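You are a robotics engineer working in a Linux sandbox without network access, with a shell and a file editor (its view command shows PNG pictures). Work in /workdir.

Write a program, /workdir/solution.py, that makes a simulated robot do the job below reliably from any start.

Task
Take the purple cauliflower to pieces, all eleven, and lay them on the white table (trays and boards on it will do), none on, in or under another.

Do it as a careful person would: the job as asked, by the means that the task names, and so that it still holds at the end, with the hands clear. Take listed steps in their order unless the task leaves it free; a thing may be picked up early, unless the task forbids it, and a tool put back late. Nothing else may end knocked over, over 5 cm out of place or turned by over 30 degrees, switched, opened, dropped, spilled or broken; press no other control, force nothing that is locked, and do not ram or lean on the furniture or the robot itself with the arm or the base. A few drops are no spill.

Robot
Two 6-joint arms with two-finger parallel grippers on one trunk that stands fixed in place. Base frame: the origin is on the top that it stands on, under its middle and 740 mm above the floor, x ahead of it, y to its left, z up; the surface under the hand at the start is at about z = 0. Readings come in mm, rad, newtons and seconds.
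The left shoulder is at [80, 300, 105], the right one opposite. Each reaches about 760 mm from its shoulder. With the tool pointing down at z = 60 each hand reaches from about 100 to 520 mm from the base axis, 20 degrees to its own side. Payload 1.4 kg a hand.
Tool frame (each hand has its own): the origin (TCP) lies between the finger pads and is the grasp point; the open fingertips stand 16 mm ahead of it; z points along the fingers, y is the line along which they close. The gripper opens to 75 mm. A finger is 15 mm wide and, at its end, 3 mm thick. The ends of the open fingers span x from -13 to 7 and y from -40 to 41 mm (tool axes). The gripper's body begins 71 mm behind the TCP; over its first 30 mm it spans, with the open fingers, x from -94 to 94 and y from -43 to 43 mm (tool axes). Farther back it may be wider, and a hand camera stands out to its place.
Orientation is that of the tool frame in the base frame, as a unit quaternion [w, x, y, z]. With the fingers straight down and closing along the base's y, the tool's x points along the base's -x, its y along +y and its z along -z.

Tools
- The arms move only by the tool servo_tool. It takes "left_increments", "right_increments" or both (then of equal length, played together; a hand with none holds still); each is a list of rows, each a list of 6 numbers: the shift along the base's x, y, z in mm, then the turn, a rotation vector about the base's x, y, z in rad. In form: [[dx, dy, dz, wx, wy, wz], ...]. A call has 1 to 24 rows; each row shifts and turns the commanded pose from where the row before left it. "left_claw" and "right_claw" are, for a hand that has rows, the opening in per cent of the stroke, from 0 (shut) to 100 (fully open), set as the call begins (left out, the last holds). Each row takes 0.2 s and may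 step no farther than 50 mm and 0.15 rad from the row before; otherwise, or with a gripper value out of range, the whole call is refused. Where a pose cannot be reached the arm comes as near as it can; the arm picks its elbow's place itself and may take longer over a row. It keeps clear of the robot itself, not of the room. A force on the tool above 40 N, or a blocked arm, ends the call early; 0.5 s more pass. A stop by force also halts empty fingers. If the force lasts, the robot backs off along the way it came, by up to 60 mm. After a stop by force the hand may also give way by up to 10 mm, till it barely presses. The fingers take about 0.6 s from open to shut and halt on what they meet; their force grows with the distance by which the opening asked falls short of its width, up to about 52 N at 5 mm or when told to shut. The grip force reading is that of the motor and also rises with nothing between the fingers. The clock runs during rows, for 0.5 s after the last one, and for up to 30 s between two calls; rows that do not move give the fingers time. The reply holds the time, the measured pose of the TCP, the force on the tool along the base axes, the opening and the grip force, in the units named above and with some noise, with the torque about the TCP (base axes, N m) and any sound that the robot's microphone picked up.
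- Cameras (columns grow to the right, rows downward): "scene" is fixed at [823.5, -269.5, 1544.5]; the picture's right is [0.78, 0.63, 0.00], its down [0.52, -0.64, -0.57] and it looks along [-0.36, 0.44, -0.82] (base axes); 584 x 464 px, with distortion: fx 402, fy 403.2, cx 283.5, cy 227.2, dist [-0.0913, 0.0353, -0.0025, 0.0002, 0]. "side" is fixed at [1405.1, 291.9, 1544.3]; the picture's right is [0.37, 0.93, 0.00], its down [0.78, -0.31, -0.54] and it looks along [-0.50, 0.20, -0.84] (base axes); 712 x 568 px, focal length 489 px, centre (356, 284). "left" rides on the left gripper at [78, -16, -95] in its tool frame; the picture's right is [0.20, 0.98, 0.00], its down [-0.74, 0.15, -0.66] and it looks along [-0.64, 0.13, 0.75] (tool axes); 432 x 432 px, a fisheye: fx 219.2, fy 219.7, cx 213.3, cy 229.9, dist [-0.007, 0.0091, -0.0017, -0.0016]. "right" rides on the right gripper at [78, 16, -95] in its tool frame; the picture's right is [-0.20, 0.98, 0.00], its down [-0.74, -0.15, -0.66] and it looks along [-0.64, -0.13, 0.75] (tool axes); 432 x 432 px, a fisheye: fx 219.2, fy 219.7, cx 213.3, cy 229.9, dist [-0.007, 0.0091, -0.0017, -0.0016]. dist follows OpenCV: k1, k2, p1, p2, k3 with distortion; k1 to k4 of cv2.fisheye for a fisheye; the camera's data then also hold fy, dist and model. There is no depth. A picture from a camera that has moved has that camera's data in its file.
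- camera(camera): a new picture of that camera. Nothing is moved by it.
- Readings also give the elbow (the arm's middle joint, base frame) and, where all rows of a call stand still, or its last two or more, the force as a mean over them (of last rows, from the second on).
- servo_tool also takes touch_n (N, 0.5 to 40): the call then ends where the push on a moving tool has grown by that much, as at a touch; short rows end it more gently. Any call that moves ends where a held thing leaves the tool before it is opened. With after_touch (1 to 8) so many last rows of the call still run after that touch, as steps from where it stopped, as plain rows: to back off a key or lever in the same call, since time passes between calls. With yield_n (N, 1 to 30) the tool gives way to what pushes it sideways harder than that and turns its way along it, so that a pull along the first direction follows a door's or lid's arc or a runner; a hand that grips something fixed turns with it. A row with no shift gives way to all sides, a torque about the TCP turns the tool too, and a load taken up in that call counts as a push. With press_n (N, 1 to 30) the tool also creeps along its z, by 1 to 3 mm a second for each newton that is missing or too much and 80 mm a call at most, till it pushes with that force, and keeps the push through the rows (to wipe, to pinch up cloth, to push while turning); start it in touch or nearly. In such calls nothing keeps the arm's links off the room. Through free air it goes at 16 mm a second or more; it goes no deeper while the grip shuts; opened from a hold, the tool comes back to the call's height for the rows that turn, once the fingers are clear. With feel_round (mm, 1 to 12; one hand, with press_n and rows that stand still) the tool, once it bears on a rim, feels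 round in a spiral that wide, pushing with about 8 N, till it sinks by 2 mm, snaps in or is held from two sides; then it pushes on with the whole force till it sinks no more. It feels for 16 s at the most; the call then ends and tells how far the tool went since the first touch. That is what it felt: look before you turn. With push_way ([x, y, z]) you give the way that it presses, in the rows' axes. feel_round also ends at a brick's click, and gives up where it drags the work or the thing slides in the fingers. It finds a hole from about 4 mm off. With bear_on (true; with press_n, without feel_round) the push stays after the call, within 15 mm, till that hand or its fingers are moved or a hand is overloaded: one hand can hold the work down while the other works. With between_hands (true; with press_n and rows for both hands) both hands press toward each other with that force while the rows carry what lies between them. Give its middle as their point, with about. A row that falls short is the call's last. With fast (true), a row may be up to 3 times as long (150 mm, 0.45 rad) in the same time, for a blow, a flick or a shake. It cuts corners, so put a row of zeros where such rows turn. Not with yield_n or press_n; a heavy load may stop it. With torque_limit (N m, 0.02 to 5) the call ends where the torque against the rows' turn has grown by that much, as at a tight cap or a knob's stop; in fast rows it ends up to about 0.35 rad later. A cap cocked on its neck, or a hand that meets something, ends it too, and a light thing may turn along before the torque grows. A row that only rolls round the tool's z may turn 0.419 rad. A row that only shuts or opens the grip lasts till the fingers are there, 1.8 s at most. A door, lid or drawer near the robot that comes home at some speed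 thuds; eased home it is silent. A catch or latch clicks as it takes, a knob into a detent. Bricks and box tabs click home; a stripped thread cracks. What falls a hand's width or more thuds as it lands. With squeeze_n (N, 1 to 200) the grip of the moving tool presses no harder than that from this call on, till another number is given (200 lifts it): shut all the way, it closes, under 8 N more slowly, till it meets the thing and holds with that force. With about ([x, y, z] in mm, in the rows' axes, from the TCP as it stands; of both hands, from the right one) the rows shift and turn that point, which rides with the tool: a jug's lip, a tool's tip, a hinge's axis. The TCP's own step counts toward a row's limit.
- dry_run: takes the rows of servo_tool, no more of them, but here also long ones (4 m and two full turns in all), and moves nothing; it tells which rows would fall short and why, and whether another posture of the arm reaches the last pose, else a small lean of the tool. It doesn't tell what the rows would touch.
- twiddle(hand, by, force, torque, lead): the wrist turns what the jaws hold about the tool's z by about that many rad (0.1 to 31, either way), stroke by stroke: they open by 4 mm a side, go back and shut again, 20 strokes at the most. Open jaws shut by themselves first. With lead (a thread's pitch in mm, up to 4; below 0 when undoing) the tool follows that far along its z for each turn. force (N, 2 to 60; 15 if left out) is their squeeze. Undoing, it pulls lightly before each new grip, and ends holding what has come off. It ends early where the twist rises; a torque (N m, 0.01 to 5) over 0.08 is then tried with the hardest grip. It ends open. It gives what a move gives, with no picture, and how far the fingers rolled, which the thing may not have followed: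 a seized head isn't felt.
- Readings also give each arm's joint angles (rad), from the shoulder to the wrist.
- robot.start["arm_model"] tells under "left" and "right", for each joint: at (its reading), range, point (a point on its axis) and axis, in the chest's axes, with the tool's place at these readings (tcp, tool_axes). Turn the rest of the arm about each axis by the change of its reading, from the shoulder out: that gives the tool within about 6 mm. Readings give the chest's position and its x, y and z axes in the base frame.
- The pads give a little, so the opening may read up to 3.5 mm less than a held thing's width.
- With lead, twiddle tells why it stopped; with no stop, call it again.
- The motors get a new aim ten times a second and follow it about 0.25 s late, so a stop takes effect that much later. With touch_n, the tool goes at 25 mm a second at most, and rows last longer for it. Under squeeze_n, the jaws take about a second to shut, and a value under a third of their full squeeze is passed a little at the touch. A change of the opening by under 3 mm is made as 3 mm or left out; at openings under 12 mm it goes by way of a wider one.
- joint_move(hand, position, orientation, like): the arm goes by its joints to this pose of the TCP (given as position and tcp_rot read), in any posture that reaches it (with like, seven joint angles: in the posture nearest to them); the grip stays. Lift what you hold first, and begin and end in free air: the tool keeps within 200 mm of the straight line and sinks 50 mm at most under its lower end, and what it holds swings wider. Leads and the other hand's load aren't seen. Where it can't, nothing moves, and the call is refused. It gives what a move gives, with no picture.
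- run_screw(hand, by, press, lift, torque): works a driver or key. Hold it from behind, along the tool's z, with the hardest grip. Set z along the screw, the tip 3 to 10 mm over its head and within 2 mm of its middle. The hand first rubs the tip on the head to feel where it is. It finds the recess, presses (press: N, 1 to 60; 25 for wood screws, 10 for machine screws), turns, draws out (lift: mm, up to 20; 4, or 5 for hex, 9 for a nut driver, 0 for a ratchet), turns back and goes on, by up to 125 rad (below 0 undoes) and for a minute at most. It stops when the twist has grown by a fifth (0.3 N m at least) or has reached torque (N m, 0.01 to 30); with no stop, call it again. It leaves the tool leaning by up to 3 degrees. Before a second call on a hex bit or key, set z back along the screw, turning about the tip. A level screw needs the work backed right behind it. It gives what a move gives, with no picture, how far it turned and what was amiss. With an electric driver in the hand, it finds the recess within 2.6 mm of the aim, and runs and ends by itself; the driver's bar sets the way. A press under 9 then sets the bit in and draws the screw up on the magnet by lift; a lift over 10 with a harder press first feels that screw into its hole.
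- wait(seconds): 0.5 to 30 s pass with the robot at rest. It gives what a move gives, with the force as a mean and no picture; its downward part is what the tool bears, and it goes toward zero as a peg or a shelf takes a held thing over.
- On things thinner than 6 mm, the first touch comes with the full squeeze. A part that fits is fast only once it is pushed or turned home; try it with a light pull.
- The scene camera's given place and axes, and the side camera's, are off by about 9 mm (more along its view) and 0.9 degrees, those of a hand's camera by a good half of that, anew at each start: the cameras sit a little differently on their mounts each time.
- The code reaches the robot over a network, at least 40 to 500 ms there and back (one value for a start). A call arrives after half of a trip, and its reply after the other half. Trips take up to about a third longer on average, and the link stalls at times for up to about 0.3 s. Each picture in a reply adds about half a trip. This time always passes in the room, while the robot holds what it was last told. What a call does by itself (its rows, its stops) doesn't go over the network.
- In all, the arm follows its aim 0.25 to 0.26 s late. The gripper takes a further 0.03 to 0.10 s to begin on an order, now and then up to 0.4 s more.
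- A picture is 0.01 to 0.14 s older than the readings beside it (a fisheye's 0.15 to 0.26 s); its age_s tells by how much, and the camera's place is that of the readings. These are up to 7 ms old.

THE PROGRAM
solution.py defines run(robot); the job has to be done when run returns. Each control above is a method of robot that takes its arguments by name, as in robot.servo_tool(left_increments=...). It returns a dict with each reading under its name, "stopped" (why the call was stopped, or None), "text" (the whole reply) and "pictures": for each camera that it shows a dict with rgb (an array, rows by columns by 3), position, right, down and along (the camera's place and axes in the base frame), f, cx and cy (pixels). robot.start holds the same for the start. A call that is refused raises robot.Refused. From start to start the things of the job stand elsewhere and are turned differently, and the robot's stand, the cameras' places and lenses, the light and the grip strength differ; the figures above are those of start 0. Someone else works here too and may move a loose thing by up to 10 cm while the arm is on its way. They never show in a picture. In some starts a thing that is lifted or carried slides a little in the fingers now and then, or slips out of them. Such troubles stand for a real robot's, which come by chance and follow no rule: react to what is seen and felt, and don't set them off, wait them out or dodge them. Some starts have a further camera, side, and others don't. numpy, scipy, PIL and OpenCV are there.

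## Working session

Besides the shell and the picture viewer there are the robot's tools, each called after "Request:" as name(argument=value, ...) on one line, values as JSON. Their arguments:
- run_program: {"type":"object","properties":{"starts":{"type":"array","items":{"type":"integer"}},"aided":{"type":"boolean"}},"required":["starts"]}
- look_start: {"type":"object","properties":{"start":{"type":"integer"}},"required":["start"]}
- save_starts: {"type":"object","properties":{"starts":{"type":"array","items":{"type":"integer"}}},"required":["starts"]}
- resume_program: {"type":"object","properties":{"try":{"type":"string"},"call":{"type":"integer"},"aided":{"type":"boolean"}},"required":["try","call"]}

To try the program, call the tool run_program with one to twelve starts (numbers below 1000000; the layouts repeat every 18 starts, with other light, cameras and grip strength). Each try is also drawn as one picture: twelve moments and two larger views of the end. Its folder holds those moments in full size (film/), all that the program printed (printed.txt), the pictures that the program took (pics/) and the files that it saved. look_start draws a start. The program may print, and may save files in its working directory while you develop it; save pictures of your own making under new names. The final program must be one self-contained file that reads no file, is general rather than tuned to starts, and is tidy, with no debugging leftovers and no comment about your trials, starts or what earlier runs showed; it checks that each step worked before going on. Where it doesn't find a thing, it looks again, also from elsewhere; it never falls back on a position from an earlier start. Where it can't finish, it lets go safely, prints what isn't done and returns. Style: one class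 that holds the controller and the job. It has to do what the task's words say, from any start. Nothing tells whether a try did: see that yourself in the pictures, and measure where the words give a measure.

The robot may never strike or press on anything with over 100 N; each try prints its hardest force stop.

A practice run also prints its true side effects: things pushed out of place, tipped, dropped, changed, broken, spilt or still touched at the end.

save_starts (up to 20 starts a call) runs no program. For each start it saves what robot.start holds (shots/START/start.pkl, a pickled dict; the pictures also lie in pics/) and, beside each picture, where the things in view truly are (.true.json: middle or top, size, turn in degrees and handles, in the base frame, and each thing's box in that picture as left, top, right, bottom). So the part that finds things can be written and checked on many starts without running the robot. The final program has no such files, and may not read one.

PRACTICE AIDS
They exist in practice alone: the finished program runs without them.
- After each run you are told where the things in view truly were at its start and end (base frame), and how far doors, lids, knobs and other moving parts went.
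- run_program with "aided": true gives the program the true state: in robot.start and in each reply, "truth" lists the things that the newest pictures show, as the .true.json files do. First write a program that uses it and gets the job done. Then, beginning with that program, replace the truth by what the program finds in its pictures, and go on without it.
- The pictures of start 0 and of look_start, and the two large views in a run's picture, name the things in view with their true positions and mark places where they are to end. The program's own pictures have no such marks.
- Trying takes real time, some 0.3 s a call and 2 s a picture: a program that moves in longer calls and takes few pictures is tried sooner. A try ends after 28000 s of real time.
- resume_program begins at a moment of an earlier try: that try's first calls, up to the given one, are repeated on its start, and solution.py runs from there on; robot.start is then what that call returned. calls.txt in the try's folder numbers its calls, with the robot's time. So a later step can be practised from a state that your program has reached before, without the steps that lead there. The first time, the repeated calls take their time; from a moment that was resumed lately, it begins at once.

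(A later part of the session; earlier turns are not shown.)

Request:
run_program(starts=[90,91,92,93,94,95,96,97,98,99,100,101])

```text
start 90: the program ran to its end; ended at 1230 s after 529 calls; force stops 0; side effects: none; picture: runs/149_start90/film.png
truly, at the start (base frame, mm): white table top [468.0, -45.0, 0.0], turned 0.0 degrees; purple cauliflower middle [436.0, 103.0, 31.0], turned 4.0 degrees; purple floret middle [498.0, 108.0, 30.0], turned 4.0 degrees; purple floret middle [487.0, 105.0, 55.0], turned 4.0 degrees; purple floret middle [488.0, 82.0, 33.0], turned 4.0 degrees; purple floret middle [461.0, 104.0, 71.0], turned 4.0 degrees; purple floret middle [467.0, 81.0, 56.0], turned 4.0 degrees; purple floret middle [464.0, 65.0, 32.0], turned 4.0 degrees; purple floret middle [435.0, 95.0, 67.0], turned 4.0 degrees; purple floret middle [438.0, 69.0, 38.0], turned 4.0 degrees; purple floret middle [417.0, 98.0, 55.0], turned 4.0 degrees; purple floret middle [419.0, 80.0, 35.0], turned 4.0 degrees; yellow parts board middle [458.0, 87.0, 6.0], turned -176.0 degrees
truly, at the end (base frame, mm): white table top [468.0, -45.0, 0.0], turned 0.0 degrees; purple cauliflower middle [475.0, -86.0, 9.0], turned -142.0 degrees; purple floret middle [425.0, 74.0, 34.0], turned -71.0 degrees; purple floret middle [427.0, 279.0, 14.0], turned 122.0 degrees; purple floret middle [167.0, 24.0, 16.0], turned 107.0 degrees; purple floret middle [499.0, 45.0, 32.0], turned -113.0 degrees; purple floret middle [501.0, 140.0, 40.0], turned -143.0 degrees; purple floret middle [387.0, 138.0, 39.0], turned 157.0 degrees; purple floret middle [271.0, 64.0, 14.0], turned 133.0 degrees; purple floret middle [251.0, 197.0, 13.0], turned -101.0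 degrees; purple floret middle [337.0, 255.0, 14.0], turned -92.0 degrees; purple floret middle [578.0, 253.0, 20.0], turned 11.0 degrees; yellow parts board middle [459.0, 87.0, 6.0], turned -176.0 degrees
truly, parts that move: window handle turns from 0 (shut) to 90 (open) degrees: 0 at the start, 0 to 0 on the way, 0 at the end

start 91: the program ran to its end; ended at 922 s after 425 calls; force stops 0; side effects: none; picture: runs/149_start91/film.png
truly, at the start (base frame, mm): white table top [345.0, -31.0, 0.0], turned 90.0 degrees; purple cauliflower middle [187.0, -32.0, 31.0], turned 87.0 degrees; purple floret middle [191.0, 30.0, 30.0], turned 87.0 degrees; purple floret middle [191.0, 19.0, 55.0], turned 87.0 degrees; purple floret middle [214.0, 17.0, 33.0], turned 87.0 degrees; purple floret middle [189.0, -7.0, 71.0], turned 87.0 degrees; purple floret middle [213.0, -5.0, 56.0], turned 87.0 degrees; purple floret middle [228.0, -10.0, 32.0], turned 87.0 degrees; purple floret middle [194.0, -34.0, 67.0], turned 87.0 degrees; purple floret middle [221.0, -35.0, 38.0], turned 87.0 degrees; purple floret middle [189.0, -52.0, 55.0], turned 87.0 degrees; purple floret middle [208.0, -52.0, 35.0], turned 87.0 degrees; crank knob middle [305.0, -250.0, -222.0], turned 90.0 degrees; crank nut middle [400.0, -265.0, -234.0], turned 90.0 degrees; yellow parts board middle [206.0, -12.0, 6.0], turned -93.0 degrees; grinding ring middle [310.0, 195.0, -231.0], turned -90.0 degrees
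truly, at the end (base frame, mm): white table top [345.0, -31.0, 0.0], turned 90.0 degrees; purple cauliflower middle [325.0, 242.0, 9.0], turned -18.0 degrees; purple floret middle [232.0, -50.0, 34.0], turned -167.0 degrees; purple floret middle [559.0, -256.0, 27.0], turned -73.0 degrees; purple floret middle [330.0, 49.0, 26.0], turned -137.0 degrees; purple floret middle [456.0, 265.0, 14.0], turned 176.0 degrees; purple floret middle [232.0, -169.0, 17.0], turned -101.0 degrees; purple floret middle [344.0, -55.0, 13.0], turned -142.0 degrees; purple floret middle [430.0, -253.0, 20.0], turned -75.0 degrees; purple floret middle [492.0, -92.0, 13.0], turned -42.0 degrees; purple floret middle [307.0, -228.0, 14.0], turned 152.0 degrees; purple floret middle [422.0, -147.0, 20.0], turned 40.0 degrees; yellow parts board middle [205.0, -12.0, 6.0], turned -93.0 degrees

start 92: the program ran to its end; ended at 1656 s after 603 calls; force stops 0; side effects: none; picture: runs/149_start92/film.png
truly, at the start (base frame, mm): white table top [345.0, -31.0, 0.0], turned 90.0 degrees; purple cauliflower middle [202.0, -36.0, 31.0], turned 114.0 degrees; purple floret middle [177.0, 21.0, 30.0], turned 114.0 degrees; purple floret middle [183.0, 11.0, 55.0], turned 114.0 degrees; purple floret middle [193.0, -13.0, 71.0], turned 114.0 degrees; purple floret middle [213.0, 0.0, 56.0], turned 114.0 degrees; purple floret middle [210.0, -35.0, 67.0], turned 114.0 degrees; purple floret middle [234.0, -23.0, 38.0], turned 114.0 degrees; purple floret middle [213.0, -52.0, 55.0], turned 114.0 degrees; purple floret middle [231.0, -44.0, 35.0], turned 114.0 degrees; yellow parts board middle [210.0, -9.0, 6.0], turned -66.0 degrees; blue parts board middle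 [305.0, 115.0, -231.0], turned -90.0 degrees; blue parts board middle [305.0, -165.0, -244.0], turned -90.0 degrees
truly, at the end (base frame, mm): white table top [345.0, -31.0, 0.0], turned 90.0 degrees; purple cauliflower middle [309.0, 5.0, 33.0], turned 124.0 degrees; purple floret middle [716.0, 203.0, 11.0], turned -130.0 degrees; purple floret middle [352.0, -235.0, 21.0], turned 152.0 degrees; purple floret middle [203.0, -203.0, 20.0], turned -32.0 degrees; purple floret middle [312.0, 164.0, 14.0], turned 151.0 degrees; purple floret middle [315.0, 48.0, 24.0], turned 124.0 degrees; purple floret middle [239.0, 21.0, 25.0], turned -167.0 degrees; purple floret middle [486.0, -272.0, 14.0], turned 118.0 degrees; purple floret middle [394.0, 245.0, 13.0], turned -62.0 degrees; purple floret middle [494.0, -128.0, 14.0], turned -56.0 degrees; purple floret middle [346.0, -196.0, 8.0], turned -90.0 degrees; yellow parts board middle [210.0, -9.0, 6.0], turned -66.0 degrees

start 93: the program ran to its end; ended at 907 s after 435 calls; force stops 0; side effects: none; picture: runs/149_start93/film.png
truly, at the start (base frame, mm): white table top [345.0, 69.0, 0.0], turned 90.0 degrees; purple cauliflower middle [195.0, 64.0, 31.0], turned 93.0 degrees; purple floret middle [192.0, 126.0, 30.0], turned 93.0 degrees; purple floret middle [194.0, 115.0, 55.0], turned 93.0 degrees; purple floret middle [194.0, 89.0, 71.0], turned 93.0 degrees; purple floret middle [203.0, 62.0, 67.0], turned 93.0 degrees; purple floret middle [199.0, 44.0, 55.0], turned 93.0 degrees; yellow parts board middle [212.0, 85.0, 6.0], turned -87.0 degrees; grinding ring middle [310.0, 295.0, -231.0], turned -90.0 degrees; feed paddle middle [310.0, 215.0, -231.0], turned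 -90.0 degrees; blue parts board middle [305.0, 215.0, -231.0], turned -90.0 degrees; crank knob middle [305.0, -150.0, -222.0], turned 90.0 degrees; bearing wheel middle [220.0, 295.0, -233.0], turned -90.0 degrees; grinding cone middle [220.0, 215.0, -232.0], turned -90.0 degrees; catch drawer middle [235.0, 130.0, -222.0], turned -90.0 degrees; vinegar cruet middle [275.0, -690.0, 46.0], turned 90.0 degrees
truly, at the end (base frame, mm): white table top [345.0, 69.0, 0.0], turned 90.0 degrees; purple cauliflower middle [464.0, 237.0, 9.0], turned -12.0 degrees; purple floret middle [193.0, 45.0, 34.0], turned -153.0 degrees; purple floret middle [514.0, -226.0, 14.0], turned 111.0 degrees; purple floret middle [159.0, -94.0, 26.0], turned -132.0 degrees; purple floret middle [368.0, 187.0, 27.0], turned 160.0 degrees; purple floret middle [262.0, -105.0, 16.0], turned -82.0 degrees; purple floret middle [598.0, -201.0, 27.0], turned 6.0 degrees; purple floret middle [402.0, -252.0, 20.0], turned -78.0 degrees; purple floret middle [535.0, -133.0, 16.0], turned 156.0 degrees; purple floret middle [313.0, -189.0, 21.0], turned 109.0 degrees; purple floret middle [450.0, -111.0, 20.0], turned 42.0 degrees; yellow parts board middle [212.0, 85.0, 6.0], turned -87.0 degrees; vinegar cruet middle [275.0, -690.0, 46.0], turned 90.0 degrees
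truly, parts that move: window handle turns from 0 (shut) to 90 (open) degrees: 0 at the start, 0 to 0 on the way, 0 at the end

start 94: the program ran to its end; ended at 910 s after 440 calls; force stops 0; side effects: none; picture: runs/149_start94/film.png
truly, at the start (base frame, mm): white table top [345.0, -31.0, 0.0], turned 90.0 degrees; purple cauliflower middle [179.0, -9.0, 31.0], turned 85.0 degrees; purple floret middle [184.0, 41.0, 55.0], turned 85.0 degrees; purple floret middle [207.0, 39.0, 33.0], turned 85.0 degrees; purple floret middle [181.0, 16.0, 71.0], turned 85.0 degrees; purple floret middle [205.0, 17.0, 56.0], turned 85.0 degrees; purple floret middle [220.0, 12.0, 32.0], turned 85.0 degrees; purple floret middle [186.0, -12.0, 67.0], turned 85.0 degrees; purple floret middle [213.0, -13.0, 38.0], turned 85.0 degrees; purple floret middle [180.0, -29.0, 55.0], turned 85.0 degrees; purple floret middle [199.0, -30.0, 35.0], turned 85.0 degrees; yellow parts board middle [198.0, 10.0, 6.0], turned -95.0 degrees
truly, at the end (base frame, mm): white table top [345.0, -31.0, 0.0], turned 90.0 degrees; purple cauliflower middle [390.0, 242.0, 9.0], turned -16.0 degrees; purple floret middle [217.0, -47.0, 34.0], turned -171.0 degrees; purple floret middle [401.0, -225.0, 15.0], turned 39.0 degrees; purple floret middle [317.0, -68.0, 26.0], turned -156.0 degrees; purple floret middle [285.0, 203.0, 12.0], turned -164.0 degrees; purple floret middle [241.0, -221.0, 28.0], turned -104.0 degrees; purple floret middle [516.0, -94.0, 13.0], turned 83.0 degrees; purple floret middle [441.0, -248.0, 20.0], turned -69.0 degrees; purple floret middle [412.0, -128.0, 13.0], turned -43.0 degrees; purple floret middle [554.0, -206.0, 14.0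], turned -72.0 degrees; purple floret middle [62.0, -558.0, 22.0], turned -9.0 degrees; yellow parts board middle [198.0, 10.0, 6.0], turned -95.0 degrees
truly, parts that move: window handle turns from 0 (shut) to 90 (open) degrees: 0 at the start, 0 to 0 on the way, 0 at the end

start 95: the program ran to its end; ended at 892 s after 425 calls; force stops 0; side effects: none; picture: runs/149_start95/film.png
truly, at the start (base frame, mm): white table top [345.0, -131.0, 0.0], turned 90.0 degrees; purple cauliflower middle [193.0, -142.0, 31.0], turned 93.0 degrees; purple floret middle [189.0, -81.0, 30.0], turned 93.0 degrees; purple floret middle [192.0, -92.0, 55.0], turned 93.0 degrees; purple floret middle [215.0, -91.0, 33.0], turned 93.0 degrees; purple floret middle [192.0, -118.0, 71.0], turned 93.0 degrees; purple floret middle [216.0, -113.0, 56.0], turned 93.0 degrees; purple floret middle [231.0, -116.0, 32.0], turned 93.0 degrees; purple floret middle [200.0, -144.0, 67.0], turned 93.0 degrees; purple floret middle [227.0, -142.0, 38.0], turned 93.0 degrees; purple floret middle [197.0, -162.0, 55.0], turned 93.0 degrees; purple floret middle [216.0, -161.0, 35.0], turned 93.0 degrees; yellow parts board middle [210.0, -121.0, 6.0], turned -87.0 degrees; crank knob middle [305.0, -350.0, -222.0], turned 90.0 degrees; green hopper middle [395.0, -240.0, -220.0], turned -90.0 degrees; crank nut middle [400.0, -365.0, -234.0], turned 90.0 degrees
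truly, at the end (base frame, mm): white table top [345.0, -131.0, 0.0], turned 90.0 degrees; purple cauliflower middle [532.0, 225.0, 9.0], turned -16.0 degrees; purple floret middle [212.0, 41.0, 22.0], turned -158.0 degrees; purple floret middle [508.0, -225.0, 14.0], turned -144.0 degrees; purple floret middle [325.0, 4.0, 26.0], turned -148.0 degrees; purple floret middle [405.0, 252.0, 14.0], turned -168.0 degrees; purple floret middle [142.0, -125.0, 27.0], turned 39.0 degrees; purple floret middle [284.0, -270.0, 12.0], turned 140.0 degrees; purple floret middle [413.0, -242.0, 20.0], turned -75.0 degrees; purple floret middle [495.0, -52.0, 13.0], turned -34.0 degrees; purple floret middle [475.0, -157.0, 21.0], turned -78.0 degrees; purple floret middle [355.0, -164.0, 20.0], turned 39.0 degrees; yellow parts board middle [210.0, -121.0, 6.0], turned -87.0 degrees

start 96: the program ran to its end; ended at 926 s after 419 calls; force stops 0; side effects: none; picture: runs/149_start96/film.png
truly, at the start (base frame, mm): white table top [345.0, -31.0, 0.0], turned 90.0 degrees; purple cauliflower middle [203.0, 1.0, 31.0], turned 100.0 degrees; purple floret middle [192.0, 62.0, 30.0], turned 100.0 degrees; purple floret middle [195.0, 51.0, 55.0], turned 100.0 degrees; purple floret middle [199.0, 25.0, 71.0], turned 100.0 degrees; purple floret middle [210.0, 0.0, 67.0], turned 100.0 degrees; purple floret middle [237.0, 6.0, 38.0], turned 100.0 degrees; purple floret middle [209.0, -18.0, 55.0], turned 100.0 degrees; purple floret middle [228.0, -14.0, 35.0], turned 100.0 degrees; yellow parts board middle [217.0, 24.0, 6.0], turned -80.0 degrees; blue parts board middle [305.0, -165.0, -244.0], turned -90.0 degrees; blue parts board middle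 [305.0, 115.0, -231.0], turned -90.0 degrees
truly, at the end (base frame, mm): white table top [345.0, -31.0, 0.0], turned 90.0 degrees; purple cauliflower middle [442.0, 252.0, 9.0], turned -11.0 degrees; purple floret middle [178.0, -58.0, 34.0], turned -165.0 degrees; purple floret middle [397.0, -217.0, 21.0], turned -37.0 degrees; purple floret middle [325.0, -25.0, 38.0], turned -142.0 degrees; purple floret middle [286.0, 183.0, 27.0], turned 152.0 degrees; purple floret middle [259.0, -128.0, 16.0], turned -81.0 degrees; purple floret middle [446.0, -36.0, 13.0], turned -149.0 degrees; purple floret middle [489.0, -282.0, 14.0], turned 112.0 degrees; purple floret middle [241.0, -226.0, 13.0], turned -57.0 degrees; purple floret middle [380.0, -123.0, 14.0], turned 161.0 degrees; purple floret middle [552.0, -146.0, 20.0], turned 25.0 degrees; yellow parts board middle [217.0, 24.0, 6.0], turned -80.0 degrees
truly, parts that move: window handle turns from 0 (shut) to 90 (open) degrees: 0 at the start, 0 to 0 on the way, 0 at the end; brown mailer right inner wall turns from 90 (shut) to 0 (open) degrees: 0 at the start, 0 to 0 on the way, 0 at the end

start 97: the program ran to its end; ended at 948 s after 476 calls; force stops 0; side effects: none; picture: runs/149_start97/film.png
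truly, at the start (base frame, mm): white table top [345.0, 19.0, 0.0], turned 90.0 degrees; purple cauliflower middle [177.0, 43.0, 31.0], turned 83.0 degrees; purple floret middle [185.0, 105.0, 30.0], turned 83.0 degrees; purple floret middle [185.0, 94.0, 55.0], turned 83.0 degrees; purple floret middle [208.0, 90.0, 33.0], turned 83.0 degrees; purple floret middle [181.0, 68.0, 71.0], turned 83.0 degrees; purple floret middle [205.0, 69.0, 56.0], turned 83.0 degrees; purple floret middle [220.0, 63.0, 32.0], turned 83.0 degrees; purple floret middle [185.0, 40.0, 67.0], turned 83.0 degrees; purple floret middle [211.0, 38.0, 38.0], turned 83.0 degrees; purple floret middle [178.0, 23.0, 55.0], turned 83.0 degrees; purple floret middle [197.0, 21.0, 35.0], turned 83.0 degrees; six-sided shaft middle [400.0, 255.0, -174.0], turned -90.0 degrees; yellow parts board middle [198.0, 62.0, 6.0], turned -97.0 degrees; grinding ring middle [310.0, 245.0, -231.0], turned -90.0 degrees; feed paddle middle [310.0, 165.0, -231.0], turned -90.0 degrees
truly, at the end (base frame, mm): white table top [345.0, 19.0, 0.0], turned 90.0 degrees; purple cauliflower middle [347.0, 218.0, 9.0], turned -23.0 degrees; purple floret middle [261.0, -209.0, 22.0], turned 160.0 degrees; purple floret middle [366.0, -244.0, 27.0], turned -69.0 degrees; purple floret middle [331.0, -23.0, 26.0], turned -144.0 degrees; purple floret middle [514.0, 246.0, 13.0], turned 92.0 degrees; purple floret middle [331.0, -153.0, 16.0], turned -104.0 degrees; purple floret middle [182.0, -92.0, 13.0], turned 60.0 degrees; purple floret middle [452.0, -218.0, 12.0], turned -14.0 degrees; purple floret middle [519.0, -35.0, 13.0], turned -37.0 degrees; purple floret middle [567.0, -202.0, 14.0], turned -66.0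 degrees; purple floret middle [485.0, -119.0, 20.0], turned 45.0 degrees; yellow parts board middle [198.0, 62.0, 6.0], turned -97.0 degrees; six-sided shaft middle [400.0, 255.0, -174.0], turned -90.0 degrees

start 98: the program ran to its end; ended at 908 s after 426 calls; force stops 0; side effects: none; picture: runs/149_start98/film.png
truly, at the start (base frame, mm): white table top [345.0, -131.0, 0.0], turned 90.0 degrees; purple cauliflower middle [199.0, -155.0, 31.0], turned 91.0 degrees; purple floret middle [198.0, -93.0, 30.0], turned 91.0 degrees; purple floret middle [199.0, -104.0, 55.0], turned 91.0 degrees; purple floret middle [222.0, -104.0, 33.0], turned 91.0 degrees; purple floret middle [199.0, -130.0, 71.0], turned 91.0 degrees; purple floret middle [223.0, -126.0, 56.0], turned 91.0 degrees; purple floret middle [238.0, -129.0, 32.0], turned 91.0 degrees; purple floret middle [207.0, -157.0, 67.0], turned 91.0 degrees; purple floret middle [233.0, -155.0, 38.0], turned 91.0 degrees; purple floret middle [203.0, -174.0, 55.0], turned 91.0 degrees; purple floret middle [222.0, -174.0, 35.0], turned 91.0 degrees; yellow parts board middle [217.0, -134.0, 6.0], turned -89.0 degrees
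truly, at the end (base frame, mm): white table top [345.0, -131.0, 0.0], turned 90.0 degrees; purple cauliflower middle [483.0, -223.0, 9.0], turned -178.0 degrees; purple floret middle [564.0, 245.0, 22.0], turned -56.0 degrees; purple floret middle [67.0, -45.0, 15.0], turned 3.0 degrees; purple floret middle [194.0, 74.0, 16.0], turned 124.0 degrees; purple floret middle [473.0, 269.0, 13.0], turned -84.0 degrees; purple floret middle [255.0, 168.0, 16.0], turned -155.0 degrees; purple floret middle [453.0, 91.0, 12.0], turned 107.0 degrees; purple floret middle [222.0, 295.0, 13.0], turned 110.0 degrees; purple floret middle [364.0, 150.0, 16.0], turned 107.0 degrees; purple floret middle [358.0, 269.0, 21.0], turned 78.0 degrees; purple floret middle [544.0, 175.0, 20.0], turned -2.0 degrees; yellow parts board middle [221.0, -138.0, 6.0], turned -90.0 degrees

start 99: the program ran to its end; ended at 775 s after 397 calls; force stops 0; side effects: none; picture: runs/149_start99/film.png
truly, at the start (base frame, mm): white table top [345.0, -31.0, 0.0], turned 90.0 degrees; purple cauliflower middle [183.0, -66.0, 31.0], turned 92.0 degrees; purple floret middle [181.0, -4.0, 30.0], turned 92.0 degrees; purple floret middle [183.0, -15.0, 55.0], turned 92.0 degrees; purple floret middle [206.0, -15.0, 33.0], turned 92.0 degrees; purple floret middle [183.0, -41.0, 71.0], turned 92.0 degrees; purple floret middle [206.0, -37.0, 56.0], turned 92.0 degrees; purple floret middle [222.0, -40.0, 32.0], turned 92.0 degrees; purple floret middle [191.0, -68.0, 67.0], turned 92.0 degrees; purple floret middle [218.0, -66.0, 38.0], turned 92.0 degrees; purple floret middle [187.0, -86.0, 55.0], turned 92.0 degrees; yellow parts board middle [200.0, -45.0,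 6.0], turned -88.0 degrees; crank knob middle [305.0, -250.0, -222.0], turned 90.0 degrees; grinding ring middle [310.0, 195.0, -231.0], turned -90.0 degrees; feed paddle middle [310.0, 115.0, -231.0], turned -90.0 degrees; blue parts board middle [305.0, -165.0, -244.0], turned -90.0 degrees
truly, at the end (base frame, mm): white table top [345.0, -31.0, 0.0], turned 90.0 degrees; purple cauliflower middle [350.0, 238.0, 9.0], turned -22.0 degrees; purple floret middle [219.0, -8.0, 34.0], turned -158.0 degrees; purple floret middle [524.0, -205.0, 14.0], turned 86.0 degrees; purple floret middle [237.0, -111.0, 38.0], turned -145.0 degrees; purple floret middle [469.0, 266.0, 14.0], turned -163.0 degrees; purple floret middle [340.0, -149.0, 16.0], turned -93.0 degrees; purple floret middle [421.0, -40.0, 13.0], turned -146.0 degrees; purple floret middle [415.0, -229.0, 20.0], turned -69.0 degrees; purple floret middle [508.0, -60.0, 13.0], turned -37.0 degrees; purple floret middle [287.0, -229.0, 14.0], turned 146.0 degrees; purple floret middle [493.0, -128.0, 20.0], turned 35.0 degrees; yellow parts board middle [200.0, -45.0, 6.0], turned -88.0 degrees
truly, parts that move: window handle turns from 0 (shut) to 90 (open) degrees: 0 at the start, 0 to 0 on the way, 0 at the end

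start 100: the program ran to its end; ended at 927 s after 414 calls; force stops 0; side effects: none; picture: runs/149_start100/film.png
truly, at the start (base frame, mm): white table top [345.0, -31.0, 0.0], turned 90.0 degrees; purple cauliflower middle [195.0, -7.0, 31.0], turned 92.0 degrees; purple floret middle [193.0, 54.0, 30.0], turned 92.0 degrees; purple floret middle [195.0, 43.0, 55.0], turned 92.0 degrees; purple floret middle [195.0, 17.0, 71.0], turned 92.0 degrees; purple floret middle [202.0, -9.0, 67.0], turned 92.0 degrees; purple floret middle [229.0, -7.0, 38.0], turned 92.0 degrees; purple floret middle [199.0, -27.0, 55.0], turned 92.0 degrees; purple floret middle [218.0, -26.0, 35.0], turned 92.0 degrees; yellow parts board middle [212.0, 14.0, 6.0], turned -88.0 degrees
truly, at the end (base frame, mm): white table top [345.0, -31.0, 0.0], turned 90.0 degrees; purple cauliflower middle [308.0, 241.0, 9.0], turned -21.0 degrees; purple floret middle [266.0, -59.0, 34.0], turned -173.0 degrees; purple floret middle [367.0, -249.0, 27.0], turned -67.0 degrees; purple floret middle [571.0, -232.0, 26.0], turned 178.0 degrees; purple floret middle [444.0, 268.0, 14.0], turned -165.0 degrees; purple floret middle [277.0, -165.0, 16.0], turned -94.0 degrees; purple floret middle [432.0, -42.0, 12.0], turned 161.0 degrees; purple floret middle [453.0, -259.0, 20.0], turned -76.0 degrees; purple floret middle [507.0, -44.0, 13.0], turned -36.0 degrees; purple floret middle [486.0, -151.0, 14.0], turned 156.0 degrees; purple floret middle [391.0, -131.0, 20.0], turned 40.0 degrees; yellow parts board middle [212.0, 14.0, 6.0], turned -88.0 degrees
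truly, parts that move: window handle turns from 0 (shut) to 90 (open) degrees: 0 at the start, 0 to 0 on the way, 0 at the end

start 101: the program ran to its end; ended at 1094 s after 510 calls; force stops 0; side effects: floret p5 broken; picture: runs/149_start101/film.png
truly, at the start (base frame, mm): white table top [345.0, 19.0, 0.0], turned 90.0 degrees; purple cauliflower middle [183.0, 55.0, 31.0], turned 78.0 degrees; purple floret middle [197.0, 115.0, 30.0], turned 78.0 degrees; purple floret middle [196.0, 104.0, 55.0], turned 78.0 degrees; purple floret middle [189.0, 79.0, 71.0], turned 78.0 degrees; purple floret middle [190.0, 51.0, 67.0], turned 78.0 degrees; purple floret middle [217.0, 46.0, 38.0], turned 78.0 degrees; purple floret middle [182.0, 35.0, 55.0], turned 78.0 degrees; purple floret middle [201.0, 31.0, 35.0], turned 78.0 degrees; yellow parts board middle [206.0, 71.0, 6.0], turned -102.0 degrees; grinding ring middle [310.0, 245.0, -231.0], turned -90.0 degrees; blue parts board middle [305.0, 165.0, -231.0], turned -90.0 degrees; bearing wheel middle [220.0, 245.0, -233.0], turned -90.0 degrees; grinding cone middle [220.0, 165.0, -232.0], turned -90.0 degrees; blue parts board middle [305.0, -115.0, -244.0], turned -90.0 degrees; catch drawer middle [235.0, 80.0, -222.0], turned -90.0 degrees
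truly, at the end (base frame, mm): white table top [345.0, 19.0, 0.0], turned 90.0 degrees; purple cauliflower middle [427.0, 218.0, 9.0], turned -18.0 degrees; purple floret middle [712.0, 96.0, 18.0], turned 44.0 degrees; purple floret middle [477.0, -240.0, 14.0], turned 108.0 degrees; purple floret middle [322.0, -91.0, 26.0], turned -153.0 degrees; purple floret middle [280.0, 227.0, 14.0], turned 170.0 degrees; purple floret middle [531.0, -140.0, 15.0], turned -111.0 degrees; purple floret middle [442.0, -58.0, 27.0], turned 32.0 degrees; purple floret middle [351.0, -233.0, 12.0], turned -21.0 degrees; purple floret middle [235.0, -200.0, 13.0], turned -49.0 degrees; purple floret middle [425.0, -159.0, 14.0], turned -62.0 degrees; purple floret middle [720.0, 32.0, 12.0], turned -163.0 degrees; yellow parts board middle [205.0, 71.0, 6.0], turned -102.0 degrees
truly, parts that move: window handle turns from 0 (shut) to 90 (open) degrees: 0 at the start, 0 to 0 on the way, 0 at the end
```

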